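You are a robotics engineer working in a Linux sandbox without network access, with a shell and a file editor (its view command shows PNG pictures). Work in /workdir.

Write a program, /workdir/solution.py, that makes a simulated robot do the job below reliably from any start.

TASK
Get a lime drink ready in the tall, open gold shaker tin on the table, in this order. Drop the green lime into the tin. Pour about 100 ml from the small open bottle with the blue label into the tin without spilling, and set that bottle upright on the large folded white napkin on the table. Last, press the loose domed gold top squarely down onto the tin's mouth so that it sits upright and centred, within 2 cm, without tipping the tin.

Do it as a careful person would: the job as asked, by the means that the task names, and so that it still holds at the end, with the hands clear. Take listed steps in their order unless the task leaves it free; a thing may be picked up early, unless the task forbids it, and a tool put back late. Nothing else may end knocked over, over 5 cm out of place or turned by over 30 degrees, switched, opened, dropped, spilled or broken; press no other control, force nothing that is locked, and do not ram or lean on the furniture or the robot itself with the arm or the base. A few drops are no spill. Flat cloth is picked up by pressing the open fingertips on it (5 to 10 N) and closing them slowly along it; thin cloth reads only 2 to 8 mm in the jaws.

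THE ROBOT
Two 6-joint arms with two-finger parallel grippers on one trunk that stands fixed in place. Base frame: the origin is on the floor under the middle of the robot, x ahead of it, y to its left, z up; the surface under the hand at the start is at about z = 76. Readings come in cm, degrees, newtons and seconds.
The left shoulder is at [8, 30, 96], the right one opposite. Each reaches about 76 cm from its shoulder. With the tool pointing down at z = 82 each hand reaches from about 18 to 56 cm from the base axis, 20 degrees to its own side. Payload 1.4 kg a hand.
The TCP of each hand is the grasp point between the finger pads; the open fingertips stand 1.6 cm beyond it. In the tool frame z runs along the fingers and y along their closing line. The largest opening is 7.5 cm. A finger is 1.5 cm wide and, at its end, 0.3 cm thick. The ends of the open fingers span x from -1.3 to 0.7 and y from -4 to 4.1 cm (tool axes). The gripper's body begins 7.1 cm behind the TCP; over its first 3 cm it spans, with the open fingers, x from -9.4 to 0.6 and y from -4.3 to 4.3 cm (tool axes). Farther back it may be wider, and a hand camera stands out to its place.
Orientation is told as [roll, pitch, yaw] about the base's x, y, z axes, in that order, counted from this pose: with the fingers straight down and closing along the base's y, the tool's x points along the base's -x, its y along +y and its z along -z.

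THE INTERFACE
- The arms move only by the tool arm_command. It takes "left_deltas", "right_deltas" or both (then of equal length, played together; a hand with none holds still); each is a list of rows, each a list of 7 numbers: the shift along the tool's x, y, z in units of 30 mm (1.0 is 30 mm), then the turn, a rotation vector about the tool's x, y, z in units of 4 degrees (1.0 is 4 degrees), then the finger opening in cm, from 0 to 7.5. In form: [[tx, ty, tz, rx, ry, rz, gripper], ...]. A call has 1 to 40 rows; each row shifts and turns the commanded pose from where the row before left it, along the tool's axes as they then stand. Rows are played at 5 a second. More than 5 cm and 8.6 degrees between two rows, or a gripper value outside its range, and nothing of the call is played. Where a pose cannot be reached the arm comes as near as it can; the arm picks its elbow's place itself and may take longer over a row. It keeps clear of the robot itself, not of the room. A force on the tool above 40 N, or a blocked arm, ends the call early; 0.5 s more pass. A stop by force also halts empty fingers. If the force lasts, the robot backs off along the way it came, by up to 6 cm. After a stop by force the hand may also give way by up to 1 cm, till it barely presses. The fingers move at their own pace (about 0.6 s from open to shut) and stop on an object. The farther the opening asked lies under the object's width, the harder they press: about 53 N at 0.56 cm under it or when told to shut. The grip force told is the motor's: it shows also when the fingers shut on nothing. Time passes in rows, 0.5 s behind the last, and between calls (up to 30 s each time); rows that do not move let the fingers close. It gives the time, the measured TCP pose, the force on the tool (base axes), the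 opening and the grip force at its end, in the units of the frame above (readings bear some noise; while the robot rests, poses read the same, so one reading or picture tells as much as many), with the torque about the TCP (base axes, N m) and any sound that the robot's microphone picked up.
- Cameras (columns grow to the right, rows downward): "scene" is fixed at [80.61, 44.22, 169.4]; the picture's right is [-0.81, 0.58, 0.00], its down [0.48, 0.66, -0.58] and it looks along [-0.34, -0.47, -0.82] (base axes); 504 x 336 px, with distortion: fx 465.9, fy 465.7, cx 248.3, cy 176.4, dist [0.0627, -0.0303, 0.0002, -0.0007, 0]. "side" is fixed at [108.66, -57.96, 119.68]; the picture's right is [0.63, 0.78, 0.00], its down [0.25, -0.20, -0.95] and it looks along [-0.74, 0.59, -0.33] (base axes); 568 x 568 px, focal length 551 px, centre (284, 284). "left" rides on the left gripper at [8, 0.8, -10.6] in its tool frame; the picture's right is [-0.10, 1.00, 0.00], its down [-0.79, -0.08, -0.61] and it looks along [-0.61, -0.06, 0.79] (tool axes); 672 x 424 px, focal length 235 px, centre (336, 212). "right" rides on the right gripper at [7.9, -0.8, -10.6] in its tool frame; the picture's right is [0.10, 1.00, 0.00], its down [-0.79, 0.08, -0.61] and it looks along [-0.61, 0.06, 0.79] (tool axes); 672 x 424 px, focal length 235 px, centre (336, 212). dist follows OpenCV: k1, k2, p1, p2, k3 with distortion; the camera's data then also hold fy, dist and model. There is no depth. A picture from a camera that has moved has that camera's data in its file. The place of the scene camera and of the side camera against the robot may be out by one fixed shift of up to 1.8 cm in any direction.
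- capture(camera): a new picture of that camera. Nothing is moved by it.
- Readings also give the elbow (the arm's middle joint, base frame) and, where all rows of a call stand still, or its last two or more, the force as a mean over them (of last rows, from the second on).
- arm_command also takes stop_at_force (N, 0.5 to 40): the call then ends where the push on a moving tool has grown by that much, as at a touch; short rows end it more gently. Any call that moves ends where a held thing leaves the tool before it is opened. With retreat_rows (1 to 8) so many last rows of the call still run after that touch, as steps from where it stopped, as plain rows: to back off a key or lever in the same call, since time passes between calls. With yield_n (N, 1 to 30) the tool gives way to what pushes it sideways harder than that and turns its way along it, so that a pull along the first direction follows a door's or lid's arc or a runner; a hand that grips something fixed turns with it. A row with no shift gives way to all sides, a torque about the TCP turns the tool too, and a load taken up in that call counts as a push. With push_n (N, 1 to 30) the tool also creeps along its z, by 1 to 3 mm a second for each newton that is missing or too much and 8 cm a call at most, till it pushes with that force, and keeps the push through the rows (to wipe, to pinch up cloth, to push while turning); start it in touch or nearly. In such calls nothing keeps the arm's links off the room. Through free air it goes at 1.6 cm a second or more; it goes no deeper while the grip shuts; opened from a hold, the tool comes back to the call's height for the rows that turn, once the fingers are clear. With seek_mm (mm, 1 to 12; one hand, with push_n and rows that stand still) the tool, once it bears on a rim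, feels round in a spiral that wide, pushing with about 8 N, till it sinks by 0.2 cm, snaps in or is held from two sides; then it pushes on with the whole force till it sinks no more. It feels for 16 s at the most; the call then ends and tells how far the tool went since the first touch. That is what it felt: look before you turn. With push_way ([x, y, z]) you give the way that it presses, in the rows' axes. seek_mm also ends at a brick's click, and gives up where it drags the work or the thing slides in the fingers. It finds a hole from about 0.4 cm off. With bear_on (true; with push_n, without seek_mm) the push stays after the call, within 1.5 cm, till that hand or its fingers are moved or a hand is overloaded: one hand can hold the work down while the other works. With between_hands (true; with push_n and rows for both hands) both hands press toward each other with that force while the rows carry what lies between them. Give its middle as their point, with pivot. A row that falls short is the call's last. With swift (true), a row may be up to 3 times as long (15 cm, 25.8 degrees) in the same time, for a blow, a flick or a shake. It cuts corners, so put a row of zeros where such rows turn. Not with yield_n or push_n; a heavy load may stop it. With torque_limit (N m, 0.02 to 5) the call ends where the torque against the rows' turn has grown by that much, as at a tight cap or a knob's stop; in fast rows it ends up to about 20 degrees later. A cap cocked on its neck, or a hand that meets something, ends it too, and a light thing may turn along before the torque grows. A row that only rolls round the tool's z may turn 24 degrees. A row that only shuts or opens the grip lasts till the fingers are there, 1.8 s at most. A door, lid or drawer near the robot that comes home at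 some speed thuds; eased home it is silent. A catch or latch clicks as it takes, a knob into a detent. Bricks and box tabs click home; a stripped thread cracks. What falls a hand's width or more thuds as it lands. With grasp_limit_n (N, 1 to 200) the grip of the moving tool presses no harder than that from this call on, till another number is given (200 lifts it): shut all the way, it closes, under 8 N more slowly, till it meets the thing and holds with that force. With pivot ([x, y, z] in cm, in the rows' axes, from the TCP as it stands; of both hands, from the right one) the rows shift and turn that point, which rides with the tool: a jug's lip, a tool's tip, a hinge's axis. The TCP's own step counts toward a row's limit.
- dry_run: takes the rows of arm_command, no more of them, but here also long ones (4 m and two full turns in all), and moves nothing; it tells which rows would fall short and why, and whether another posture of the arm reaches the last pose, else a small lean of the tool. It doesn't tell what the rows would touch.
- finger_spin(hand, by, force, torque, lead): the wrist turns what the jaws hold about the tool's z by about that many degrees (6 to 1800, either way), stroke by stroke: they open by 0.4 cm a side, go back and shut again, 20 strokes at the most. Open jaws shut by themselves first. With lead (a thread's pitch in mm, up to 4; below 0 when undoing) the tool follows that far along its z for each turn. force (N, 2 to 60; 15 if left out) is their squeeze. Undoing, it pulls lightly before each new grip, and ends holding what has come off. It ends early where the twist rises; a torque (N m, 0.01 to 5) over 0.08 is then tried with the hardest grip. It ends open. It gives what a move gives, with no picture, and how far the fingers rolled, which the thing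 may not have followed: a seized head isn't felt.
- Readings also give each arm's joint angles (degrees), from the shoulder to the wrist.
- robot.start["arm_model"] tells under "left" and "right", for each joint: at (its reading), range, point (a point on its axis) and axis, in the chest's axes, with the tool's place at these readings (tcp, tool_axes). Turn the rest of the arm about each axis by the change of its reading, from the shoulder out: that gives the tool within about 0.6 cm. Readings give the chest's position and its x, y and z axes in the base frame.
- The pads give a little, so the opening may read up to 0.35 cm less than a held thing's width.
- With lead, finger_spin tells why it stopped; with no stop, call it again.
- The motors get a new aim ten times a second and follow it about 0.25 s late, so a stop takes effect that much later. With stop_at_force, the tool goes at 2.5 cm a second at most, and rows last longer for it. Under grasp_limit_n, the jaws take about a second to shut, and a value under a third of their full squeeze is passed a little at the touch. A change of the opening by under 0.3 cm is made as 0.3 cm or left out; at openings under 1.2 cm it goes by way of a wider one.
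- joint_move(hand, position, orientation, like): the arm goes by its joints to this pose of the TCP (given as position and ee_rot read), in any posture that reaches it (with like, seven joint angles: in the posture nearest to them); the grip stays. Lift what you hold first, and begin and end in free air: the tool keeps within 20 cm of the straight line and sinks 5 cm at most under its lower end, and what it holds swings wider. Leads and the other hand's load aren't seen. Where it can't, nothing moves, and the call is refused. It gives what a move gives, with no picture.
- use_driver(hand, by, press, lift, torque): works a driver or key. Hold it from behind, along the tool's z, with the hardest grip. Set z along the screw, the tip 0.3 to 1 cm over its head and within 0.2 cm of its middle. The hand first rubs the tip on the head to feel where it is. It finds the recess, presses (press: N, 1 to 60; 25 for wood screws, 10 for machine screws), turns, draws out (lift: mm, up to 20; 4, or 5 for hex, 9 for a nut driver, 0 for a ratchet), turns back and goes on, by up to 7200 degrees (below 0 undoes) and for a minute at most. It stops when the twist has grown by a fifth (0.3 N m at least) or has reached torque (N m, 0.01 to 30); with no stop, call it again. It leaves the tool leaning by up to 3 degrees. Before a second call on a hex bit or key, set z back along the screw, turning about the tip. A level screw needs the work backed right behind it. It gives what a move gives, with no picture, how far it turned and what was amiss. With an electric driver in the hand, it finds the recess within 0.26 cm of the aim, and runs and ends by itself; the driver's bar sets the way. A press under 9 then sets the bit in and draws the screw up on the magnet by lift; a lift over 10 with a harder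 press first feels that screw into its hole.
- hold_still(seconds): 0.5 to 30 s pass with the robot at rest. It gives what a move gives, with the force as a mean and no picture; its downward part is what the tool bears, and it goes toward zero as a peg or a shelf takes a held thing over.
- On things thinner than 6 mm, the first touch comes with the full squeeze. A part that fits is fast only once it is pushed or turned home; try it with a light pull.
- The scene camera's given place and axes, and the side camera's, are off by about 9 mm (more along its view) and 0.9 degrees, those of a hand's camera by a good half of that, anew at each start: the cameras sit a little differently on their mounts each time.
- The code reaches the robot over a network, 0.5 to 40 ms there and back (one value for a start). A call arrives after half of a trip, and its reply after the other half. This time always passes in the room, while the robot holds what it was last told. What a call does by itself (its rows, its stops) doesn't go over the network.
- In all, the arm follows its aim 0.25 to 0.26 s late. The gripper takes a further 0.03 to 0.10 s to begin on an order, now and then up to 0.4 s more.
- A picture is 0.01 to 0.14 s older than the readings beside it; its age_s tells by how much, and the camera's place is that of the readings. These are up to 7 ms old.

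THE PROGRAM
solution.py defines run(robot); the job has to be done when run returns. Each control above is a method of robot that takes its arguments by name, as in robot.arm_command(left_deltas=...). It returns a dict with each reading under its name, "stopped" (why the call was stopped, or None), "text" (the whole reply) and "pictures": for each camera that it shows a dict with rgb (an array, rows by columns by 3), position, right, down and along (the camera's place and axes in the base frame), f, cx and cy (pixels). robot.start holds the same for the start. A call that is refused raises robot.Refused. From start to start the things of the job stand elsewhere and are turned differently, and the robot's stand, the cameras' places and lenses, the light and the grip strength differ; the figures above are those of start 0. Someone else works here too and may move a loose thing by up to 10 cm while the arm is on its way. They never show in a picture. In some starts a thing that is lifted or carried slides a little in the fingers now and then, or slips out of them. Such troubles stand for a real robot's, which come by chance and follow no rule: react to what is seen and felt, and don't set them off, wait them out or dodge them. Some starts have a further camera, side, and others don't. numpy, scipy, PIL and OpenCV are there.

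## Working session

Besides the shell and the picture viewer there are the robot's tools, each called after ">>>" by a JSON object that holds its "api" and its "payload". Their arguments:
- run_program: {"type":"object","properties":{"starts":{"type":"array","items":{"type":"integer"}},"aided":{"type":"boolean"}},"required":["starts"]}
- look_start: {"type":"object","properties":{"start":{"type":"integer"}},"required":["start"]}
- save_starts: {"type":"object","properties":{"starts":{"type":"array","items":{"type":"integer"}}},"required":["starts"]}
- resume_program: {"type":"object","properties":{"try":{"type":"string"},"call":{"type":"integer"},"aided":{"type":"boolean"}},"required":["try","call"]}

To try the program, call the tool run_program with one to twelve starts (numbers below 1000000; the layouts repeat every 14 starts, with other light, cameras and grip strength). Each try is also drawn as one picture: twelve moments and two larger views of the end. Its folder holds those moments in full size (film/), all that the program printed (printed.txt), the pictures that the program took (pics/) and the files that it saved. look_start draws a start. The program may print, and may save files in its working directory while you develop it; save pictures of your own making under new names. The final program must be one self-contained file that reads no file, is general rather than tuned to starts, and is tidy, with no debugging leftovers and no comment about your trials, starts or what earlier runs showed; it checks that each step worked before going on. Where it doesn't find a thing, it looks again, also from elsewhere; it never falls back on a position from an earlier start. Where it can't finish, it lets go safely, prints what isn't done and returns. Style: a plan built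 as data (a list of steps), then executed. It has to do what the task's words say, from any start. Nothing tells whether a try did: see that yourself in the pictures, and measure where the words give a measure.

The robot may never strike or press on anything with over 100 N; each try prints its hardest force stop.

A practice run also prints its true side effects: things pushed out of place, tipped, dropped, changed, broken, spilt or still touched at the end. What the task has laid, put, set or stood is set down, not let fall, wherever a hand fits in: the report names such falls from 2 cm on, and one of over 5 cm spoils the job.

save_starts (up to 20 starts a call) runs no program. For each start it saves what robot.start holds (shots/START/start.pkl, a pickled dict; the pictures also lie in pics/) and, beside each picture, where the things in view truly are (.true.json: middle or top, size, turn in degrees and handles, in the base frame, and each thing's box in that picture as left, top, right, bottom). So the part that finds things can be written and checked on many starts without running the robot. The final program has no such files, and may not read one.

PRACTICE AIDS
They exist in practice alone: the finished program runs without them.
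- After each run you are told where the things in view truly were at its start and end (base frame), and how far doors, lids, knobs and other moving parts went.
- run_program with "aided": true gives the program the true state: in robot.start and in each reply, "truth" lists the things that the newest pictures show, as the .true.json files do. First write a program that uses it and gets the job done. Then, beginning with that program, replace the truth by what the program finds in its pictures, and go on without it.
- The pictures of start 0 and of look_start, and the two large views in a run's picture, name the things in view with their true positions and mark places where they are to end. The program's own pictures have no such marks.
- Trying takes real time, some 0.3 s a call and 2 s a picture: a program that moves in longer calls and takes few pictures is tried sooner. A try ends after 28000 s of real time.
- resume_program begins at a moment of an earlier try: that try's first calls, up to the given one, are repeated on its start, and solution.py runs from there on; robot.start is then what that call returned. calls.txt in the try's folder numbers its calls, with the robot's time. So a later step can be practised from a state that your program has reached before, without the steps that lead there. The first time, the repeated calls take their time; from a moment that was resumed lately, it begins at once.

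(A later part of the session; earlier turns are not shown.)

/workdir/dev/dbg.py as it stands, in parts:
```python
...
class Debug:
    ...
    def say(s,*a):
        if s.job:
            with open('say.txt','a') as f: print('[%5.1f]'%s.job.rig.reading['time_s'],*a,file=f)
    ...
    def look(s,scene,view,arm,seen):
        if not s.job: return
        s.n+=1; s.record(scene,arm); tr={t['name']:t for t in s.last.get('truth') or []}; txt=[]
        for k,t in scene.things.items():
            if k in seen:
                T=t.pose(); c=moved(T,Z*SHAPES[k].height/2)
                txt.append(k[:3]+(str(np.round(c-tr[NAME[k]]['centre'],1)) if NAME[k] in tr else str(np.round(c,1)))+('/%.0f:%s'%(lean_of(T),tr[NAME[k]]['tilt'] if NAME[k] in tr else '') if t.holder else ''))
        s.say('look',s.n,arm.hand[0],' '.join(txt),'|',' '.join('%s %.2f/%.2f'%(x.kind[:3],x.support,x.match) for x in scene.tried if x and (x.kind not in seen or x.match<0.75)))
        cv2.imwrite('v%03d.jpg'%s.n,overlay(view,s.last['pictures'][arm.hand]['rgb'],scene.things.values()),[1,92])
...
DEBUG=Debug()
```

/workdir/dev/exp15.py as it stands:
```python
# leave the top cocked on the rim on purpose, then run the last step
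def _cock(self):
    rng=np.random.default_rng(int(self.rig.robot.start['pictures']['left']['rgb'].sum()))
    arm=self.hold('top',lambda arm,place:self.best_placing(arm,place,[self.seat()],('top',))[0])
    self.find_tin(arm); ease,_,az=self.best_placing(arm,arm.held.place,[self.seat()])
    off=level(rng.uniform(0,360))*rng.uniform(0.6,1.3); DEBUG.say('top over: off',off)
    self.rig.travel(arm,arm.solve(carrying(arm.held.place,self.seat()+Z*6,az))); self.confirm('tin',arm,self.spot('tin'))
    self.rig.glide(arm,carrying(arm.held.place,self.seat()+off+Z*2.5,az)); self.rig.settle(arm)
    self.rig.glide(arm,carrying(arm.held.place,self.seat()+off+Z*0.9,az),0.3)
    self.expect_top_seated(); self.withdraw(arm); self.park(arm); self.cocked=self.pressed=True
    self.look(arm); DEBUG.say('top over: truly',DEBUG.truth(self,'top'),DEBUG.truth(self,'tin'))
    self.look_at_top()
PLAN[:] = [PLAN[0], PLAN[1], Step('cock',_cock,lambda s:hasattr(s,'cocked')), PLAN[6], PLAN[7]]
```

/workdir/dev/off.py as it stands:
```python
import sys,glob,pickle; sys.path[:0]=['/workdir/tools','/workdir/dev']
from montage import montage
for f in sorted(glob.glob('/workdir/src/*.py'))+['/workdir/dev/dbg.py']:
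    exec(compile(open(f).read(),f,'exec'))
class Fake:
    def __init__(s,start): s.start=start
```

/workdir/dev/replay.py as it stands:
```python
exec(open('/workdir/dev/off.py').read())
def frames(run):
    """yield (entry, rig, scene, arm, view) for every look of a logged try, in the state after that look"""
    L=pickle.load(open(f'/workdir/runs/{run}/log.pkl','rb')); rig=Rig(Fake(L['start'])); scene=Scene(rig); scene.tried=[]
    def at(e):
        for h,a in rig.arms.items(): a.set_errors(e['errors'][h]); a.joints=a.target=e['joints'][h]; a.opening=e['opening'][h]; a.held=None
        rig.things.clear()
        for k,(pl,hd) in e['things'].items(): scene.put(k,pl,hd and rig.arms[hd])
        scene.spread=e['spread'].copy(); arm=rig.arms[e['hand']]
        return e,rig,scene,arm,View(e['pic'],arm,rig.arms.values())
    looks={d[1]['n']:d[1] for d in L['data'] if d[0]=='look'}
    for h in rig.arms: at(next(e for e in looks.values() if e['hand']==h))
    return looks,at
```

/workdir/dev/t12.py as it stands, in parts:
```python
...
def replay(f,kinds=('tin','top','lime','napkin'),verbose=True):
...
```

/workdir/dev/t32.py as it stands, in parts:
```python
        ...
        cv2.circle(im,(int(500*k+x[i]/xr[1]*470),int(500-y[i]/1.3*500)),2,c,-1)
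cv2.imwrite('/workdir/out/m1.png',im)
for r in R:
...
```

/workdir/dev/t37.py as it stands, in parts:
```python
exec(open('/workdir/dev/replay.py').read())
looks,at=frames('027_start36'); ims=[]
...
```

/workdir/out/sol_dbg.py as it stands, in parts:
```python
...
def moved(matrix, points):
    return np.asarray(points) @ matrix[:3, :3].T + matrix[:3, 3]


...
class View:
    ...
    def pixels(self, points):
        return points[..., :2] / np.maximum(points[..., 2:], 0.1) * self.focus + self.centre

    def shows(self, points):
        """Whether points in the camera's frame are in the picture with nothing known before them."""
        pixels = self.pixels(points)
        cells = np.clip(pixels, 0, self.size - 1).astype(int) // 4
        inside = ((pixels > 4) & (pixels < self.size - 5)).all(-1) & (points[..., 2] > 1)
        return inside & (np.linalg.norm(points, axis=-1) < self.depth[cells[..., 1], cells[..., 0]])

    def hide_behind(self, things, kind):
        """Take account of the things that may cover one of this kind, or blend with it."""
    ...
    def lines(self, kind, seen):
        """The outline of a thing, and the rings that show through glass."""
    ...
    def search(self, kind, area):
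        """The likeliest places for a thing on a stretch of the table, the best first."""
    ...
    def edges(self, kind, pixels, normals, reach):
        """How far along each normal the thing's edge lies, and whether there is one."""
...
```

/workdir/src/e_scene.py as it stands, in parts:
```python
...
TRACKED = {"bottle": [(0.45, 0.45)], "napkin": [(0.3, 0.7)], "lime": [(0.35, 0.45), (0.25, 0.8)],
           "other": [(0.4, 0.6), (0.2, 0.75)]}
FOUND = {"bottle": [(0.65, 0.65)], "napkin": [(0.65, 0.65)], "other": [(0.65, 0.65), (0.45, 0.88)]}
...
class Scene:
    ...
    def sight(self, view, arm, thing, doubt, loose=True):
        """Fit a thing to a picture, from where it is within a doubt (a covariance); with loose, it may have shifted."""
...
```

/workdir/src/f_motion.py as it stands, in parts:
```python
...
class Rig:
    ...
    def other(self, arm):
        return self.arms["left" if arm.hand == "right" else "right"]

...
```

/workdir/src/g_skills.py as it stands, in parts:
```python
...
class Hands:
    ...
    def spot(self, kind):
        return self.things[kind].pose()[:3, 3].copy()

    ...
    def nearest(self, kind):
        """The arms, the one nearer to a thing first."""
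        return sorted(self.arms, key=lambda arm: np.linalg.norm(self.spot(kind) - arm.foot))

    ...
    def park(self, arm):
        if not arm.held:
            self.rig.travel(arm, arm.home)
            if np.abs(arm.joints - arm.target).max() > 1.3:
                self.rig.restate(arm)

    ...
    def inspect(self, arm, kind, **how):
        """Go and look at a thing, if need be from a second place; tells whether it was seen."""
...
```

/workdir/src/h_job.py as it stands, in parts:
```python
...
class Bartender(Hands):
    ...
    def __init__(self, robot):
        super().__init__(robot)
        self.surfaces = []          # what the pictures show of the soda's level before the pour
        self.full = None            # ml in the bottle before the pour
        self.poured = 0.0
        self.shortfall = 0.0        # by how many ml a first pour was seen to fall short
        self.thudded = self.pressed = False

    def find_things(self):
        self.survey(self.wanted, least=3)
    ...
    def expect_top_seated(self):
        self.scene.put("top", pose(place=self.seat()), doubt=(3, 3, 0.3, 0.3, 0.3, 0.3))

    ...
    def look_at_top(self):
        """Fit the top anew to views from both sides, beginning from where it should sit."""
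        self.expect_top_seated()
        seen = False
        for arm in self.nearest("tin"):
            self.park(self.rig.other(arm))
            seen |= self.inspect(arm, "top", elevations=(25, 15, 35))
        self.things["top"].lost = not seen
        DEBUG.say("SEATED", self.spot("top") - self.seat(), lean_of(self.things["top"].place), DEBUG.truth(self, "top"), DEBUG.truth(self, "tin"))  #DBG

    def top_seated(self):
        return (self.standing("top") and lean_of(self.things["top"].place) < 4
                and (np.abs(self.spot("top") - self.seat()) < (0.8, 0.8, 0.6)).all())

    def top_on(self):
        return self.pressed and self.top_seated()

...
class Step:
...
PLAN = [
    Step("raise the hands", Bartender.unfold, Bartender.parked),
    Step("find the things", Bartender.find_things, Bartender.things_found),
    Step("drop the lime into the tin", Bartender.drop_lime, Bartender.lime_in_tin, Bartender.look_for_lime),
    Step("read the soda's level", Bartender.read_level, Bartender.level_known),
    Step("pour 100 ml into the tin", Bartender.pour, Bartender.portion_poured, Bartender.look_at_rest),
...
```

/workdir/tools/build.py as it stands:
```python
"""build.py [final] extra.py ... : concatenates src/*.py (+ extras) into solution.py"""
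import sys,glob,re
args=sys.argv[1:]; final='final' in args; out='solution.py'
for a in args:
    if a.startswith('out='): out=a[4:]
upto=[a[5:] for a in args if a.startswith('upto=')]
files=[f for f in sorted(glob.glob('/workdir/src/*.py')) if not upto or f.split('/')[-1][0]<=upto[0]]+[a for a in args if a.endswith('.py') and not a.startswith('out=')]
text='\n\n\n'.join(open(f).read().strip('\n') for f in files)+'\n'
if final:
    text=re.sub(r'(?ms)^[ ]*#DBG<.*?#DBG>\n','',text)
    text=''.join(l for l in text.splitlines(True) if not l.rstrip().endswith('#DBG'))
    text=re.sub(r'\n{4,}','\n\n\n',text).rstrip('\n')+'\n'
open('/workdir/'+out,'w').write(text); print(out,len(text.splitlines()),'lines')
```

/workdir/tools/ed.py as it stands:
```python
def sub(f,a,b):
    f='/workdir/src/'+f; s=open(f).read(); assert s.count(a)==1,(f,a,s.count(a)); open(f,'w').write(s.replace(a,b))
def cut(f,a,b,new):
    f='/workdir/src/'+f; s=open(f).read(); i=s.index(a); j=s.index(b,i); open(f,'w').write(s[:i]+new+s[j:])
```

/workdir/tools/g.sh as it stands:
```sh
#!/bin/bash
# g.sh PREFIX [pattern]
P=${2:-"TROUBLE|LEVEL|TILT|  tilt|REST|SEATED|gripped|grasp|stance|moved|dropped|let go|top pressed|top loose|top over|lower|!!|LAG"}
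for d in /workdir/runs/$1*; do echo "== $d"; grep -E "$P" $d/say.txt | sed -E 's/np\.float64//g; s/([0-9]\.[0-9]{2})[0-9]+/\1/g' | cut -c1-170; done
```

```bash
cd /workdir; tools/g.sh 038 "TROUBLE|SEATED|gripped|grasp|top over: |top loose|!!|find top" | cut -c1-170; grep -A14 "truly" runs/038_start67/say.txt | cut -c1-200;  grep -A8 "truly" runs/038_start63/say.txt | cut -c1-200
```

```text
== /workdir/runs/038_start62
[ 41.4] grasp top left -12 25 [-0.96  0.2   0.21]
[ 61.2] gripped top 4.47 off centre [ 0.03 -0.09  0.03] square -0.09
[ 75.2] top over: off [0.62 0.05 0.  ]
[104.4] top over: truly ([44.8, -11.4, 94.4], 12, [89.0, 99.9]) ([45.1, -11.6, 83.1], 0, [76.0, 90.2])
[112.9] SEATED [ 0.4  -0.46  0.53] 10.36 ([44.8, -11.4, 94.4], 12, [89.0, 99.9]) ([45.1, -11.6, 83.1], 0, [76.0, 90.2])
[124.3] SEATED [ 0.36 -0.44  0.54] 10.41 ([44.8, -11.4, 94.4], 12, [89.0, 99.9]) ([45.1, -11.6, 83.1], 0, [76.0, 90.2])
[129.7] grasp top right 25 50 [-0.72 -0.34  0.6 ]
[154.7] gripped top 4.49 off centre [ 0.18  0.2  -0.02] square 10.9
[210.7] top loose [-0.1  -0.04 -0.13] 0.39 ([44.9, -11.6, 93.8], 0, [89.2, 98.4])
[236.3] SEATED [-0.11  0.03 -0.15] 0.70 ([44.9, -11.5, 93.8], 0, [89.2, 98.4]) ([45.0, -11.6, 83.1], 0, [76.0, 90.2])
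== /workdir/runs/038_start63
[ 34.8] grasp top left -49 25 [-0.64  0.74  0.21]
[ 54.0] gripped top 4.5 off centre [-0.02 -0.03  0.05] square -0.15
[ 68.9] top over: off [ 1.03 -0.66  0.  ]
[ 93.3] top over: truly ([42.1, 1.4, 92.4], 83, [85.9, 98.8]) ([44.9, 0.5, 83.1], 0, [76.0, 90.2])
[107.5] SEATED [-0.03  0.08  0.  ] 0.0 ([42.1, 1.4, 92.4], 83, [85.9, 98.8]) ([44.9, 0.5, 83.1], 0, [76.0, 90.2])
[124.4] SEATED [-0.03  0.    0.  ] 0.0 ([42.1, 1.4, 92.4], 83, [85.9, 98.8]) ([44.9, 0.5, 83.1], 0, [76.0, 90.2])
[212.0] TROUBLE press the top onto the tin the fallen top and the top cannot be found
[227.3] SEATED [ 0.05 -0.02 -0.  ] 0.0 ([42.1, 1.4, 92.4], 83, [85.9, 98.8]) ([44.9, 0.5, 83.1], 0, [76.0, 90.2])
[314.5] TROUBLE press the top onto the tin the fallen top and the top cannot be found
[331.9] SEATED [0.01 0.   0.  ] 0.0 ([42.1, 1.4, 92.4], 83, [85.9, 98.8]) ([44.9, 0.5, 83.1], 0, [76.0, 90.2])
[419.9] TROUBLE press the top onto the tin the fallen top and the top cannot be found
[436.4] SEATED [0.01 0.   0.  ] 0.0 ([42.1, 1.4, 92.4], 83, [85.9, 98.8]) ([44.9, 0.5, 83.1], 0, [76.0, 90.2])
[524.8] TROUBLE press the top onto the tin the fallen top and the top cannot be found
[540.7] SEATED [ 0. -0.  0.] 0.0 ([42.1, 1.4, 92.4], 83, [85.9, 98.8]) ([44.9, 0.5, 83.1], 0, [76.0, 90.2])
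[628.6] TROUBLE press the top onto the tin the fallen top and the top cannot be found
[644.3] SEATED [-0. -0.  0.] 0.0 ([42.1, 1.4, 92.4], 83, [85.9, 98.8]) ([44.9, 0.5, 83.1], 0, [76.0, 90.2])
[732.2] TROUBLE press the top onto the tin the fallen top and the top cannot be found
== /workdir/runs/038_start64
[ 33.1] grasp top left 1 40 [-0.89 -0.01  0.45]
[ 51.4] gripped top 4.51 off centre [ 0.04  0.01 -0.07] square 0.13
[ 66.9] top over: off [-0.54  0.81  0.  ]
[ 88.7] top over: truly ([52.3, 4.6, 94.3], 20, [88.3, 100.4]) ([52.0, 5.0, 83.1], 0, [76.0, 90.2])
[100.8] SEATED [0.36 0.29 0.34] 6.40 ([52.3, 4.6, 94.3], 20, [88.3, 100.4]) ([52.0, 5.0, 83.1], 0, [76.0, 90.2])
[115.6] SEATED [0.21 0.4  0.4 ] 6.49 ([52.3, 4.6, 94.3], 20, [88.3, 100.4]) ([52.0, 5.0, 83.1], 0, [76.0, 90.2])
[121.6] grasp top left -28 40 [-0.78  0.42  0.45]
[133.3] TROUBLE press the top onto the tin the top cannot be seen
[146.0] SEATED [0.38 0.32 0.38] 8.83 ([52.3, 4.6, 94.3], 20, [88.3, 100.4]) ([52.0, 5.0, 83.1], 0, [76.0, 90.2])
[161.0] grasp top left -33 32 [-0.79  0.52  0.33]
[191.8] gripped top 4.73 off centre [ 0.27 -0.01 -0.06] square -6.97
[246.2] top loose [ 0.02 -0.03 -0.12] 0.28 ([52.0, 5.0, 93.8], 0, [89.2, 98.4])
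[270.9] SEATED [-0.01 -0.02  0.02] 0.07 ([52.0, 5.0, 93.8], 0, [89.2, 98.4]) ([51.9, 5.0, 83.1], 0, [76.0, 90.2])
== /workdir/runs/038_start67
[ 33.8] grasp top left -19 40 [-0.84  0.29  0.45]
[ 50.6] gripped top 4.54 off centre [0.09 0.01 0.  ] square 0.11
[ 65.2] top over: off [-0.49  0.61  0.  ]
[ 87.8] top over: truly ([45.7, 0.3, 94.5], 16, [88.4, 100.6]) ([45.5, 0.6, 83.1], 0, [76.0, 90.2])
[ 98.2] SEATED [ 0.27 -0.04  0.34] 2.70 ([45.7, 0.3, 94.5], 16, [88.4, 100.6]) ([45.5, 0.6, 83.1], 0, [76.0, 90.2])
[109.2] SEATED [-0.15  0.43  0.63] 12.50 ([45.7, 0.3, 94.5], 16, [88.4, 100.6]) ([45.5, 0.6, 83.1], 0, [76.0, 90.2])
[109.2] TROUBLE press the top onto the tin it did not work out
[121.5] SEATED [0.27 0.06 0.4 ] 3.99 ([45.7, 0.3, 94.5], 16, [88.4, 100.6]) ([45.5, 0.6, 83.1], 0, [76.0, 90.2])
[132.6] SEATED [-0.18  0.56  0.63] 13.16 ([45.7, 0.3, 94.5], 16, [88.4, 100.6]) ([45.5, 0.6, 83.1], 0, [76.0, 90.2])
[132.6] TROUBLE press the top onto the tin it did not work out
[147.1] SEATED [-0.4   0.42  0.62] 12.58 ([45.7, 0.3, 94.5], 16, [88.4, 100.6]) ([45.5, 0.6, 83.1], 0, [76.0, 90.2])
[149.9] grasp top right 29 40 [-0.78 -0.43  0.45]
[176.6] gripped top 4.58 off centre [ 0.52 -0.16 -0.07] square -15.33
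[226.9] top loose [-0.04  0.05 -0.16] 0.46 ([45.2, 0.3, 93.8], 0, [89.2, 98.4])
[251.3] SEATED [-0.04  0.12 -0.11] 1.43 ([45.2, 0.2, 93.8], 0, [89.2, 98.4]) ([45.2, 0.1, 83.1], 0, [76.0, 90.2])
== /workdir/runs/038_start68
[ 34.0] grasp top left -4 25 [-0.98  0.07  0.21]
[ 51.8] gripped top 4.52 off centre [0.08 0.03 0.01] square 0.09
[ 67.1] top over: off [-0.27 -0.95  0.  ]
[ 89.6] top over: truly ([63.9, -0.1, 94.5], 11, [88.9, 100.0]) ([63.9, -0.4, 83.1], 0, [76.0, 90.2])
[100.0] SEATED [ 0.1  -0.46  0.64] 10.06 ([63.9, -0.1, 94.5], 11, [88.9, 100.0]) ([63.9, -0.4, 83.1], 0, [76.0, 90.2])
[109.9] SEATED [-0.16 -0.4   0.57] 8.01 ([63.9, -0.1, 94.5], 11, [88.9, 100.0]) ([63.9, -0.4, 83.1], 0, [76.0, 90.2])
[116.5] grasp top left -28 25 [-0.87  0.45  0.21]
[133.6] gripped top 4.56 off centre [-0.19  0.1   0.05] square 8.22
[191.1] top loose [-0.3   0.15  0.  ] 1.51 ([63.9, -0.3, 93.8], 0, [89.2, 98.4])
[213.4] SEATED [-0.13  0.1  -0.02] 0.04 ([64.0, -0.3, 93.8], 0, [89.2, 98.4]) ([63.9, -0.3, 83.1], 0, [76.0, 90.2])
== /workdir/runs/038_start69
[ 36.2] grasp top right 47 25 [-0.67 -0.71  0.21]
[ 53.3] gripped top 4.45 off centre [0.12 0.06 0.  ] square -0.14
[ 84.0] top over: off [ 1.13 -0.31  0.  ]
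[108.2] top over: truly ([54.1, -16.7, 94.3], 17, [88.2, 100.5]) ([54.5, -16.8, 83.1], 0, [76.0, 90.2])
[117.5] SEATED [ 0.84 -0.28  0.51] 15.66 ([54.1, -16.7, 94.3], 17, [88.2, 100.5]) ([54.5, -16.8, 83.1], 0, [76.0, 90.2])
[130.2] SEATED [ 0.78 -0.29  0.5 ] 15.70 ([54.1, -16.7, 94.3], 17, [88.2, 100.5]) ([54.5, -16.8, 83.1], 0, [76.0, 90.2])
[136.8] grasp top right 15 40 [-0.86 -0.22  0.45]
[155.4] gripped top 4.5 off centre [ 0.45  0.29 -0.03] square 8.28
[215.2] top loose [-0.26  0.09 -0.07] 1.97 ([54.4, -16.7, 93.8], 0, [89.2, 98.4])
[238.8] SEATED [-0.07  0.07 -0.06] 0.14 ([54.4, -16.7, 93.8], 0, [89.2, 98.4]) ([54.4, -16.7, 83.1], 0, [76.0, 90.2])
[ 87.8] top over: truly ([45.7, 0.3, 94.5], 16, [88.4, 100.6]) ([45.5, 0.6, 83.1], 0, [76.0, 90.2])
[ 90.8] look 23 l tin[-0.4 -0.1  0. ] bot[-0.5 -0.4  0. ] top[-0.3 -0.1 -0.2] | nap 0.29/1.00 nap 0.30/1.00 nap 0.17/0.20 nap 0.18/0.41 bot 0.54/0.54 bot 0.59/0.59 bot 0.58/0.58 bot 0.59/0.59
[ 96.3] look 24 r tin[-0.4 -0.1  0. ] lim[-0.6  0.2 -0. ] nap[-0.2 -0.1 -0.1] | top 0.20/0.35 top 0.38/0.62
[ 98.2] look 25 r tin[-0.3 -0.   0. ] lim[-0.6  0.2 -0. ] nap[-0.1 -0.  -0.1] | top 0.09/0.17 top 0.23/0.39
[ 98.2] SEATED [ 0.27 -0.04  0.34] 2.702836899453889 ([45.7, 0.3, 94.5], 16, [88.4, 100.6]) ([45.5, 0.6, 83.1], 0, [76.0, 90.2])
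[103.7] look 26 l tin[-0.4  0.   0. ] nap[-0.2  0.  -0.1] bot[-0.5 -0.4  0. ] top[-0.4  0.  -0.1] | top 0.37/0.69 bot 0.55/0.55 bot 0.55/0.55 bot 0.58/0.58 bot 0.62/0.62
[109.2] look 27 r tin[-0.2 -0.2  0. ] lim[-0.5  0.  -0. ] nap[-0.  -0.2 -0.1] top[ 0.  -0.3 -0. ] | top 0.27/0.47 top 0.42/0.65
[109.2] SEATED [-0.15  0.43  0.63] 12.504682154864382 ([45.7, 0.3, 94.5], 16, [88.4, 100.6]) ([45.5, 0.6, 83.1], 0, [76.0, 90.2])
[109.2] TROUBLE press the top onto the tin it did not work out
[114.2] look 28 l tin[-0.3 -0.2  0. ] bot[-0.4 -0.6  0. ] top[-0.3 -0.2 -0.1] | top 0.43/0.74 nap 0.14/0.20 nap 0.14/0.44 bot 0.63/0.63 bot 0.63/0.63 bot 0.63/0.63 bot 0.63/0.63
[119.7] look 29 r tin[-0.3 -0.2  0. ] lim[-0.5  0.  -0. ] nap[-0.1 -0.2 -0.1] | top 0.20/0.33 top 0.17/0.27
[121.5] look 30 r tin[-0.3 -0.2  0. ] lim[-0.5  0.  -0. ] nap[-0.1 -0.2 -0.1] | top 0.16/0.31 top 0.37/0.66
[121.5] SEATED [0.27 0.06 0.4 ] 3.9954006919832734 ([45.7, 0.3, 94.5], 16, [88.4, 100.6]) ([45.5, 0.6, 83.1], 0, [76.0, 90.2])
[126.9] look 31 l tin[-0.4 -0.2  0. ] bot[-0.5 -0.6  0. ] top[-0.4 -0.2 -0.1] | nap 0.28/1.00 nap 0.28/1.00 nap 0.13/0.23 bot 0.70/0.70 bot 0.69/0.69 bot 0.70/0.70 bot 0.70/0.70
[132.6] look 32 r tin[-0.2 -0.3 -0. ] lim[-0.4 -0.1 -0. ] nap[-0.1 -0.4 -0.1] top[ 0.  -0.3 -0. ] | top 0.18/0.30
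[ 93.3] top over: truly ([42.1, 1.4, 92.4], 83, [85.9, 98.8]) ([44.9, 0.5, 83.1], 0, [76.0, 90.2])
[ 96.4] look 23 l tin[ 0.   0.2 -0. ] nap[ 0.3  0.2 -0.1] | top 0.09/0.17 top 0.22/0.39 top 0.13/0.28
[ 98.9] look 24 l tin[ 0.1  0.1 -0. ] nap[ 0.3  0.2 -0.1] | top 0.06/0.11 top 0.17/0.27
[105.1] look 25 r tin[ 0.1  0.1 -0. ] nap[ 0.3  0.1 -0.1] | top 0.06/0.10 top 0.21/0.32 lim 0.20/0.56 lim 0.20/0.57 nap 0.67/0.72
[107.5] look 26 r tin[ 0.1  0.1 -0. ] lim[0.  0.1 0. ] | top 0.08/0.14 top 0.19/0.31 nap 0.63/0.68 nap 0.67/0.72 nap 0.13/0.20 nap 0.17/0.17 nap 0.38/0.42 bot 0.39/0.77 bot 0.39/0.78
[107.5] SEATED [-0.03  0.08  0.  ] 0.0 ([42.1, 1.4, 92.4], 83, [85.9, 98.8]) ([44.9, 0.5, 83.1], 0, [76.0, 90.2])
[113.3] look 27 l tin[ 0.1  0.1 -0. ] nap[ 0.3  0.1 -0.1] | top 0.09/0.17 top 0.20/0.34 top 0.08/0.15
[115.8] look 28 l tin[ 0.1  0.1 -0. ] nap[ 0.3  0.1 -0.1] | top 0.06/0.11 top 0.20/0.31
[122.0] look 29 r tin[ 0.1  0.1 -0. ] nap[ 0.3  0.1 -0.1] | top 0.04/0.07 top 0.17/0.28 lim 0.19/0.53 lim 0.18/0.51
```

```bash
cd /workdir; python3 - <<'E'
import sys; sys.path.insert(0,'tools')
from ed import *
sub('h_job.py','''        """Fit the top anew to views from both sides, beginning from where it should sit."""
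        self.expect_top_seated()
        seen = False
        for arm in self.nearest("tin"):
            self.park(self.rig.other(arm))
            seen |= self.inspect(arm, "top", elevations=(25, 15, 35))
        self.things["top"].lost = not seen
''','''        """Fit the top anew, from where it should sit; one view does not show a lean along its line of sight."""
        self.expect_top_seated()
        self.top_views = 0
        for arm in self.nearest("tin"):
            self.park(self.rig.other(arm))
            self.top_views += self.inspect(arm, "top", elevations=(25, 15, 35))
        self.things["top"].lost = not self.top_views
''')
sub('h_job.py','''        return self.pressed and self.top_seated()''','''        return self.pressed and self.top_views == 2 and self.top_seated()''')
sub('h_job.py','''        self.thudded = self.pressed = False
''','''        self.thudded = self.pressed = False
        self.top_views = 0          # from how many sides the top was last seen on the tin
''')
sub('h_job.py','''        DEBUG.say("SEATED", self.spot("top")''','''        DEBUG.say("SEATED", self.top_views, self.spot("top")''')
E
python3 - <<'E'
# how often did both cameras see the seated top in earlier tries?
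import glob,re
for d in sorted(glob.glob('/workdir/runs/03[267]_*')):
    L=open(d+'/say.txt').read().splitlines()
    i=[k for k,l in enumerate(L) if 'top pressed (' in l]
    if not i: continue
    out=[]
    for l in L[i[0]+1:]:
        if 'SEATED' in l: break
        m=re.search(r'look \d+ (\w)(.*)\|(.*)',l)
        if m: out.append(m[1]+('+' if 'top[' in m[2] else '-'+str(re.findall(r'top (\S+)',m[3])[:2])))
    print(d[-11:],*out)
E
```

```text
032_start38 r-['0.36/0.68', '0.34/0.64'] r+ l+
032_start39 l+ r-['0.36/0.68', '0.34/0.64'] r+
032_start40 r-['0.38/0.69', '0.40/0.72'] r-['0.36/0.68', '0.40/0.75'] l+
032_start41 r+ l+
032_start42 l+ r-['0.37/0.67', '0.36/0.66'] r+
032_start45 r-['0.35/0.66', '0.35/0.68'] r-['0.35/0.75', '0.37/0.79'] l-['0.37/0.66', '0.35/0.63'] l+
032_start46 r+ l+
032_start47 l-['0.40/0.75', '0.43/0.79'] l+ r+
032_start48 r-['0.31/0.59', '0.32/0.61'] r+ l+
032_start49 l+ r-['0.39/0.72', '0.38/0.69'] r+
036_start43 r-['0.38/0.69', '0.38/0.69'] r+ l+
036_start44 r-['0.36/0.68', '0.38/0.74'] r+ l+
036_start52 r-['0.40/0.72', '0.42/0.76'] r-['0.28/0.52', '0.34/0.64'] l+
036_start53 r+ l+
036_start54 r-['0.38/0.69', '0.42/0.76'] r+ l+
036_start55 r-['0.40/0.75', '0.41/0.78'] r+ l+
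036_start56 l+ r+
036_start57 r-['0.38/0.71', '0.39/0.72'] r+ l-['0.39/0.72', '0.39/0.72'] l+
036_start58 r-['0.32/0.59', '0.34/0.62'] r-['0.36/0.68', '0.38/0.71'] l+
036_start59 r+ l+
036_start60 r+ l+
036_start61 l-['0.38/0.71', '0.45/0.81'] l+ r-['0.40/0.75', '0.39/0.72'] r-['0.38/0.67', '0.40/0.72']
037_start62 r-['0.33/0.62', '0.36/0.68'] r+ l-['0.38/0.71', '0.38/0.71'] l+
037_start63 l+ r-['0.30/0.59', '0.35/0.66'] r+
037_start64 l-['0.33/0.63', '0.32/0.61'] l+ r+
037_start65 r-['0.37/0.67', '0.39/0.68'] r+ l+
037_start66 r-['0.34/0.60', '0.38/0.69'] r+ l+
037_start67 r+ l-['0.38/0.74', '0.37/0.70'] l+
037_start68 r-['0.33/0.60', '0.32/0.64'] r-['0.39/0.72', '0.41/0.79'] l+
037_start69 r+ l+
037_start70 l-['0.40/0.75', '0.44/0.83'] l+ r-['0.31/0.59', '0.33/0.64'] r-['0.31/0.59', '0.39/0.68']
037_start71 r-['0.37/0.69', '0.37/0.69'] r+ l+
037_start72 r-['0.39/0.75', '0.39/0.75'] r+ l+
037_start73 r-['0.34/0.64', '0.36/0.61'] r-['0.31/0.70', '0.31/0.67'] l-['0.38/0.71', '0.38/0.71'] l+
```

```bash
cd /workdir; cat > dev/t42.py <<'E'
exec(open('/workdir/dev/replay.py').read())
import re
tiles=[]
for run in sys.argv[1].split(','):
    L=open(f'/workdir/runs/{run}/say.txt').read().splitlines(); i=[k for k,l in enumerate(L) if 'top pressed (' in l][0]
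    ns=[]
    for l in L[i+1:]:
        if 'SEATED' in l: break
        m=re.search(r'look (\d+)',l)
        if m: ns.append(int(m[1]))
    looks,at=frames(run)
    for n in ns[:2]:
        e,rig,scene,arm,view=at(looks[n]); view.hide_behind(rig.things.values(),'top')
        s=scene.sight(view,arm,rig.things['top'],np.diag([3,3,.3,.3,.3,.3])**2,False)
        if not s: continue
        P,N=view.lines('top',s.seen); pl=moved(s.seen,P); sh=view.shows(pl); px=view.pixels(pl); off,found=view.edges('top',px,N,2)
        c=px.mean(0).astype(int); Zm=3; x0,y0=max(c[0]-55,0),max(c[1]-55,0)
        a=np.ascontiguousarray(e['pic']['rgb'][y0:y0+110,x0:x0+110,::-1]); b=cv2.cvtColor((view.cue['top'][y0:y0+110,x0:x0+110]*255).astype(np.uint8),cv2.COLOR_GRAY2BGR)
        a,b=[cv2.resize(k,None,fx=Zm,fy=Zm,interpolation=cv2.INTER_CUBIC) for k in (a,b)]
        for p,o,f,h in zip(px,off,found,sh):
            if h: cv2.circle(a,tuple(((p-[x0,y0]+.5)*Zm).astype(int).tolist()),2,(0,255,0) if f and abs(o)<1 else (255,0,255) if f else (0,0,255),-1)
        cv2.putText(a,'%.2f/%.2f'%(s.support,s.match),(3,14),0,.5,(0,255,255),1); tiles.append(np.vstack([a,b]))
cv2.imwrite('/workdir/out/m1.png',np.vstack([np.hstack(tiles[k:k+5]) for k in range(0,len(tiles)-4,5)]))
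E
python3 dev/t42.py 037_start73,037_start68,036_start58,037_start66,032_start48
```

```text
(no output)
```

View /workdir/out/m1.png

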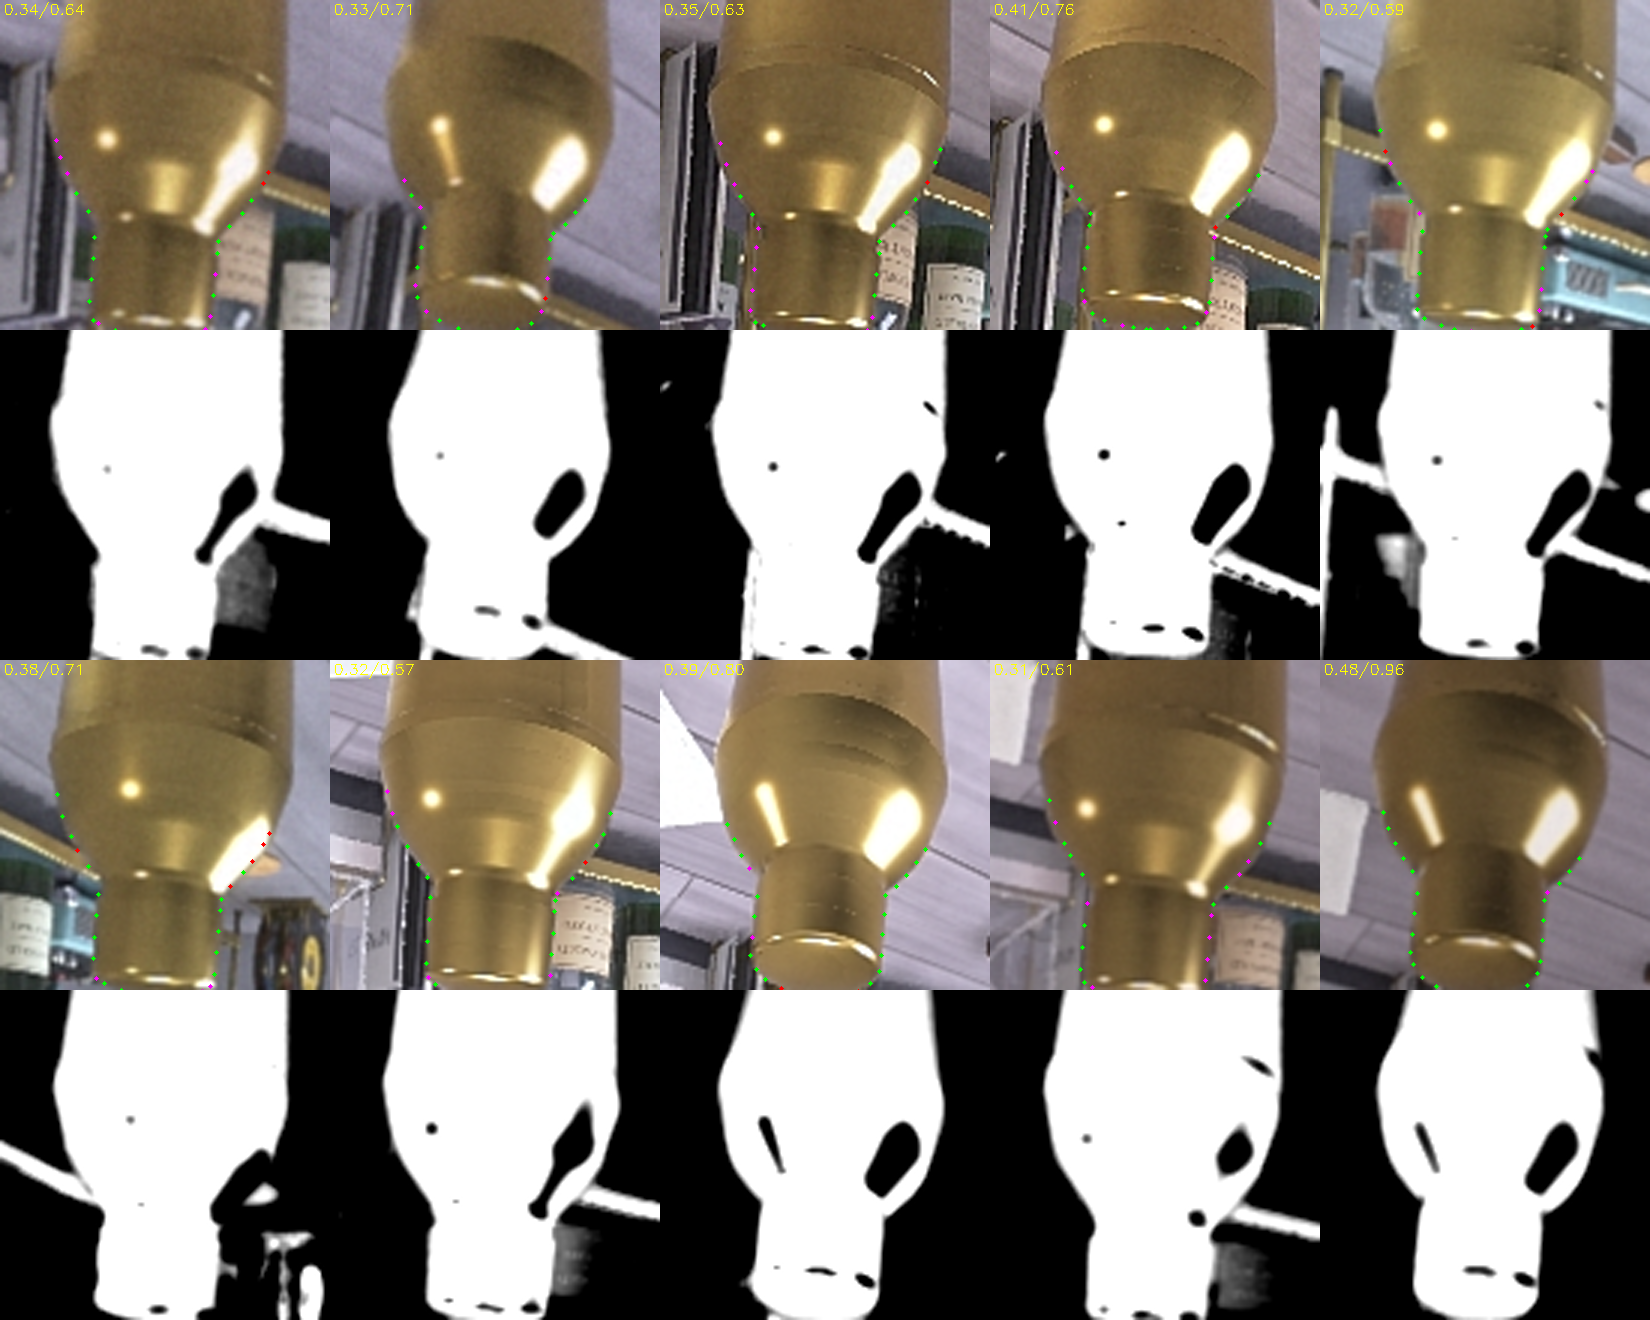

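```bash
cd /workdir; python3 - <<'E'
import sys; sys.path.insert(0,'tools')
from ed import *
sub('h_job.py','''self.inspect(arm, "top", elevations=(25, 15, 35))''','''self.inspect(arm, "top")''')
sub('e_scene.py','''           "other": [(0.4, 0.6), (0.2, 0.75)]}''','''           "top": [(0.3, 0.6), (0.2, 0.75)], "other": [(0.4, 0.6), (0.2, 0.75)]}''')
E
cat >> dev/exp15.py <<'E'
PLAN.insert(2,Step('x',lambda s:0,lambda s:True))
_run=run
def run(robot):
    if int(robot.start['pictures']['left']['rgb'].sum())%2 and MIX: del PLAN[3]
    _run(robot)
MIX=False
E
sed -i 's/rng.uniform(0.6,1.3)/rng.uniform(0.45,1.0)/' dev/exp15.py
python3 tools/build.py dev/dbg.py dev/exp15.py
```

```text
solution.py 1908 lines
```

>>> {"api": "run_program", "payload": {"starts": [67,64,70,71,73], "aided": true}}

```text
start 67: the program ran to its end; ended at 121 s after 76 calls; force stops 0; side effects: none; picture: runs/039_start67/film.png
truly, at the start (base frame, cm): lime middle [41.0, 21.6, 78.3], turned 139.0 degrees; cocktail shaker middle [45.5, 0.6, 83.1], turned -18.0 degrees; soda water bottle middle [39.6, -24.8, 84.1], turned -121.0 degrees; folded napkin middle [63.7, -8.5, 76.3], turned -147.0 degrees; shaker top middle [62.9, 10.5, 80.6], turned -78.0 degrees; record brush middle [69.0, 30.0, 77.1], turned -98.0 degrees; coaster middle [69.0, 44.0, 76.3], turned -80.0 degrees; dip dish middle [67.0, -36.0, 78.0], turned -90.0 degrees; coaster middle [69.0, 56.0, 76.3], turned -90.0 degrees; middle table drawer middle [56.3, 0.0, 63.9], slid to 0.0 (shut 0.0, open 33.0); tumbler middle [68.0, -51.0, 80.6], turned -90.0 degrees
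truly, at the end (base frame, cm): lime middle [41.0, 21.6, 78.3], turned 139.0 degrees; cocktail shaker middle [45.4, 0.6, 83.1], turned -19.0 degrees; soda water bottle middle [39.6, -24.8, 84.1], turned -121.0 degrees; folded napkin middle [63.7, -8.5, 76.3], turned -147.0 degrees; shaker top middle [45.4, 0.7, 93.8], turned -109.0 degrees
truly, parts that move: middle table drawer slides from 0 (shut) to 330 (open) mm: 0 at the start, 0 to 0 on the way, 0 at the end
Could not yet cock: the top is no longer where it was.
The drink is ready.

start 64: the program ran to its end; ended at 358 s after 225 calls; force stops 0; side effects: none; picture: runs/039_start64/film.png
truly, at the start (base frame, cm): lime middle [42.8, 4.9, 78.3], turned 28.0 degrees; cocktail shaker middle [52.0, 5.0, 83.1], turned -90.0 degrees; soda water bottle middle [42.1, -16.6, 84.1], turned 48.0 degrees; folded napkin middle [70.5, -3.1, 76.3], turned -164.0 degrees; shaker top middle [53.4, 26.3, 80.6], turned -127.0 degrees; dip dish middle [67.0, -31.0, 78.0], turned -90.0 degrees; record brush middle [69.0, 35.0, 77.1], turned -98.0 degrees; tumbler middle [68.0, -46.0, 80.6], turned -90.0 degrees; coaster middle [69.0, 49.0, 76.3], turned -80.0 degrees; wine glass middle [81.0, -41.0, 86.2], turned -90.0 degrees; coaster middle [69.0, 61.0, 76.3], turned -90.0 degrees
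truly, at the end (base frame, cm): lime middle [42.8, 4.9, 78.3], turned 28.0 degrees; cocktail shaker middle [51.9, 4.9, 83.1], turned -88.0 degrees; soda water bottle middle [42.1, -16.6, 84.1], turned 48.0 degrees; folded napkin middle [70.5, -3.1, 76.3], turned -164.0 degrees; shaker top middle [52.0, 4.8, 93.8], turned -150.0 degrees
truly, parts that move: right table drawer slides from 0 (shut) to 330 (open) mm: 0 at the start, 0 to 0 on the way, 0 at the end
Could not yet press the top onto the tin: the top cannot be seen.
Could not yet press the top onto the tin: the top cannot be found.
The drink is ready.

start 70: the program ran to its end; ended at 271 s after 178 calls; force stops 0; side effects: none; picture: runs/039_start70/film.png
truly, at the start (base frame, cm): lime middle [51.0, 6.4, 78.3], turned 76.0 degrees; cocktail shaker middle [62.5, 4.5, 83.1], turned 108.0 degrees; soda water bottle middle [48.7, -12.5, 84.1], turned 171.0 degrees; folded napkin middle [64.0, -15.0, 76.3], turned -90.0 degrees; shaker top middle [44.0, 29.8, 80.6], turned -12.0 degrees; dip dish middle [67.0, -31.0, 78.0], turned -90.0 degrees; record brush middle [69.0, 35.0, 77.1], turned -98.0 degrees; tumbler middle [68.0, -46.0, 80.6], turned -90.0 degrees; coaster middle [69.0, 49.0, 76.3], turned -80.0 degrees; wine glass middle [81.0, -41.0, 86.2], turned -90.0 degrees; coaster middle [69.0, 61.0, 76.3], turned -90.0 degrees
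truly, at the end (base frame, cm): lime middle [51.0, 6.4, 78.3], turned 76.0 degrees; cocktail shaker middle [62.5, 4.5, 83.1], turned 108.0 degrees; soda water bottle middle [48.7, -12.5, 84.1], turned 171.0 degrees; folded napkin middle [64.0, -15.0, 76.3], turned -90.0 degrees; shaker top middle [62.5, 4.5, 93.8], turned -36.0 degrees
truly, parts that move: middle table drawer slides from 0 (shut) to 330 (open) mm: 0 at the start, 0 to 0 on the way, 0 at the end
Could not yet cock: stopped in row 23 (left hand): the held thing left the tool; the commanded pose is now the measured one.
The drink is ready.

start 71: the program ran to its end; ended at 236 s after 149 calls; force stops 0; side effects: none; picture: runs/039_start71/film.png
truly, at the start (base frame, cm): lime middle [34.3, 17.2, 78.3], turned -102.0 degrees; cocktail shaker middle [43.4, -4.8, 83.1], turned 151.0 degrees; soda water bottle middle [32.1, -24.5, 84.1], turned 22.0 degrees; folded napkin middle [65.0, -7.2, 76.3], turned 102.0 degrees; shaker top middle [48.9, 22.8, 80.6], turned -60.0 degrees; dip dish middle [62.0, -36.0, 78.0], turned -90.0 degrees; record brush middle [64.0, 30.0, 77.1], turned -98.0 degrees; coaster middle [64.0, 44.0, 76.3], turned -80.0 degrees; tumbler middle [63.0, -51.0, 80.6], turned -90.0 degrees; coaster middle [64.0, 56.0, 76.3], turned -90.0 degrees; left table drawer middle [51.3, 58.7, 63.9], slid to 0.0 (shut 0.0, open 33.0); wine glass middle [76.0, -46.0, 86.2], turned -90.0 degrees; foil capsule middle [76.9, -17.9, 97.9], turned 90.0 degrees; middle table drawer middle [51.3, 0.0, 63.9], slid to 0.0 (shut 0.0, open 33.0); screw cap middle [77.1, -10.3, 90.0], turned 90.0 degrees; whisky bottle middle [83.5, 26.5, 91.1], turned -102.0 degrees
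truly, at the end (base frame, cm): lime middle [34.3, 17.2, 78.3], turned -102.0 degrees; cocktail shaker middle [43.3, -4.8, 83.1], turned 151.0 degrees; soda water bottle middle [32.1, -24.5, 84.1], turned 22.0 degrees; folded napkin middle [65.0, -7.2, 76.3], turned 102.0 degrees; shaker top middle [43.2, -4.7, 93.8], turned -92.0 degrees; screw cap middle [76.2, -17.9, 112.7], turned 90.0 degrees
truly, parts that move: left table drawer slides from 0 (shut) to 330 (open) mm: 0 at the start, 0 to 0 on the way, 0 at the end; middle table drawer slides from 0 (shut) to 330 (open) mm: 0 at the start, 0 to 0 on the way, 0 at the end
The drink is ready.

start 73: the program ran to its end; ended at 215 s after 146 calls; force stops 0; side effects: none; picture: runs/039_start73/film.png
truly, at the start (base frame, cm): lime middle [34.5, -2.9, 78.3], turned -127.0 degrees; cocktail shaker middle [51.3, -0.1, 83.1], turned 19.0 degrees; soda water bottle middle [41.5, -19.2, 84.1], turned -164.0 degrees; folded napkin middle [69.2, -16.1, 76.3], turned 85.0 degrees; shaker top middle [50.4, 22.4, 80.6], turned 180.0 degrees; dip dish middle [62.0, -36.0, 78.0], turned -90.0 degrees; record brush middle [64.0, 30.0, 77.1], turned -98.0 degrees; coaster middle [64.0, 44.0, 76.3], turned -80.0 degrees; tumbler middle [63.0, -51.0, 80.6], turned -90.0 degrees; coaster middle [64.0, 56.0, 76.3], turned -90.0 degrees; left table drawer middle [51.3, 58.7, 63.9], slid to 0.0 (shut 0.0, open 33.0); wine glass middle [76.0, -46.0, 86.2], turned -90.0 degrees; foil capsule middle [76.9, -17.9, 97.9], turned 90.0 degrees; middle table drawer middle [51.3, 0.0, 63.9], slid to 0.0 (shut 0.0, open 33.0); screw cap middle [77.1, -10.3, 90.0], turned 90.0 degrees; whisky bottle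 middle [83.5, 26.5, 91.1], turned -102.0 degrees
truly, at the end (base frame, cm): lime middle [34.5, -2.9, 78.3], turned -127.0 degrees; cocktail shaker middle [51.4, -0.2, 83.1], turned 15.0 degrees; soda water bottle middle [41.5, -19.2, 84.1], turned -164.0 degrees; folded napkin middle [69.2, -16.1, 76.3], turned 85.0 degrees; shaker top middle [51.5, -0.2, 93.8], turned 160.0 degrees
truly, parts that move: left table drawer slides from 0 (shut) to 330 (open) mm: 0 at the start, 0 to 0 on the way, 0 at the end; middle table drawer slides from 0 (shut) to 330 (open) mm: 0 at the start, 0 to 0 on the way, 0 at the end
The drink is ready.
```

```bash
cd /workdir; tools/g.sh 039 "TROUBLE|SEATED|top over: t|top loose|!!|find top" | cut -c1-130
```

```text
== /workdir/runs/039_start64
[ 89.3] top over: truly ([52.4, 4.6, 94.4], 21, [88.1, 100.7]) ([52.0, 5.0, 83.1], 0, [76.0, 90.2])
[ 99.7] SEATED 1 [ 0.28 -0.05  0.43] 2.56 ([52.4, 4.6, 94.4], 21, [88.1, 100.7]) ([52.0, 5.0, 83.1], 0, [76.0, 90.2])
[112.7] SEATED 1 [ 0.2  -0.04  0.42] 2.44 ([52.4, 4.6, 94.4], 21, [88.1, 100.7]) ([52.0, 5.0, 83.1], 0, [76.0, 90.2])
[131.6] TROUBLE press the top onto the tin the top cannot be seen
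[144.7] SEATED 1 [0.21 0.16 0.42] 5.31 ([52.4, 4.6, 94.4], 21, [88.1, 100.7]) ([52.0, 5.0, 83.1], 0, [76.0, 90.2])
[234.1] TROUBLE press the top onto the tin the top cannot be found
[245.3] SEATED 1 [ 0.04 -0.27  0.47] 4.26 ([52.4, 4.6, 94.4], 21, [88.1, 100.7]) ([52.0, 5.0, 83.1], 0, [76.0, 90.2])
[328.3] top loose [ 0.05  0.12 -0.13] 0.85 ([52.0, 4.9, 93.8], 0, [89.2, 98.4])
[355.0] SEATED 2 [ 0.15 -0.03 -0.13] 0.38 ([52.0, 4.8, 93.8], 0, [89.2, 98.4]) ([51.9, 4.9, 83.1], 0, [76.0, 90.2])
== /workdir/runs/039_start67
[ 38.5] TROUBLE cock the top is no longer where it was
[ 99.8] top over: truly ([45.4, 0.7, 93.8], 0, [89.2, 98.4]) ([45.4, 0.6, 83.1], 0, [76.0, 90.2])
[108.3] SEATED 2 [-0.06  0.01 -0.08] 0.42 ([45.4, 0.7, 93.8], 0, [89.2, 98.4]) ([45.4, 0.6, 83.1], 0, [76.0, 90.2])
[118.5] SEATED 2 [-0.14  0.03 -0.03] 0.79 ([45.4, 0.7, 93.8], 0, [89.2, 98.4]) ([45.4, 0.6, 83.1], 0, [76.0, 90.2])
== /workdir/runs/039_start70
[ 52.6] !! ['stopped in row 23 (left hand): the held thing left the tool; the commanded pose is now the measured one']
[ 58.1] TROUBLE cock stopped in row 23 (left hand): the held thing left the tool; the commanded pose is now the measured one
[131.2] top over: truly ([62.3, 4.7, 94.4], 14, [88.8, 100.0]) ([62.5, 4.5, 83.1], 0, [76.0, 90.2])
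[144.2] SEATED 2 [ 0.2  -0.09  0.54] 8.34 ([62.3, 4.7, 94.4], 14, [88.8, 100.0]) ([62.5, 4.5, 83.1], 0, [76.0, 90.2])
[157.1] SEATED 2 [ 0.54 -0.35  0.61] 11.91 ([62.3, 4.7, 94.4], 14, [88.8, 100.0]) ([62.5, 4.5, 83.1], 0, [76.0, 90.2])
[243.3] top loose [-0.27  0.27  0.01] 2.82 ([62.5, 4.5, 93.8], 0, [89.2, 98.4])
[267.4] SEATED 2 [-0.14  0.07  0.02] 0.29 ([62.5, 4.5, 93.8], 0, [89.2, 98.4]) ([62.5, 4.5, 83.1], 0, [76.0, 90.2])
== /workdir/runs/039_start71
[112.1] top over: truly ([43.6, -4.6, 94.5], 10, [88.9, 100.0]) ([43.4, -4.8, 83.1], 0, [76.0, 90.2])
[120.4] SEATED 2 [-0.14 -0.07  0.55] 9.24 ([43.6, -4.6, 94.5], 10, [88.9, 100.0]) ([43.4, -4.8, 83.1], 0, [76.0, 90.2])
[131.7] SEATED 2 [-0.13 -0.04  0.53] 8.46 ([43.6, -4.6, 94.5], 10, [88.9, 100.0]) ([43.4, -4.8, 83.1], 0, [76.0, 90.2])
[208.0] top loose [-0.2  -0.04 -0.13] 1.50 ([43.2, -4.8, 93.8], 0, [89.2, 98.4])
[232.3] SEATED 2 [-0.16  0.02 -0.07] 0.70 ([43.2, -4.7, 93.8], 0, [89.2, 98.4]) ([43.3, -4.8, 83.1], 0, [76.0, 90.2])
== /workdir/runs/039_start73
[ 89.4] top over: truly ([51.0, -0.2, 94.5], 11, [88.8, 100.3]) ([51.3, -0.1, 83.1], 0, [76.0, 90.2])
[ 98.2] SEATED 2 [0.34 0.29 0.72] 9.46 ([51.0, -0.2, 94.5], 11, [88.8, 100.3]) ([51.3, -0.1, 83.1], 0, [76.0, 90.2])
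[109.2] SEATED 2 [0.19 0.38 0.62] 8.81 ([51.0, -0.2, 94.5], 11, [88.8, 100.3]) ([51.3, -0.1, 83.1], 0, [76.0, 90.2])
[188.5] top loose [-0.14  0.08 -0.02] 1.17 ([51.5, -0.2, 93.8], 0, [89.2, 98.4])
[212.1] SEATED 2 [-0.07  0.   -0.01] 0.27 ([51.5, -0.2, 93.8], 0, [89.2, 98.4]) ([51.4, -0.2, 83.1], 0, [76.0, 90.2])
```

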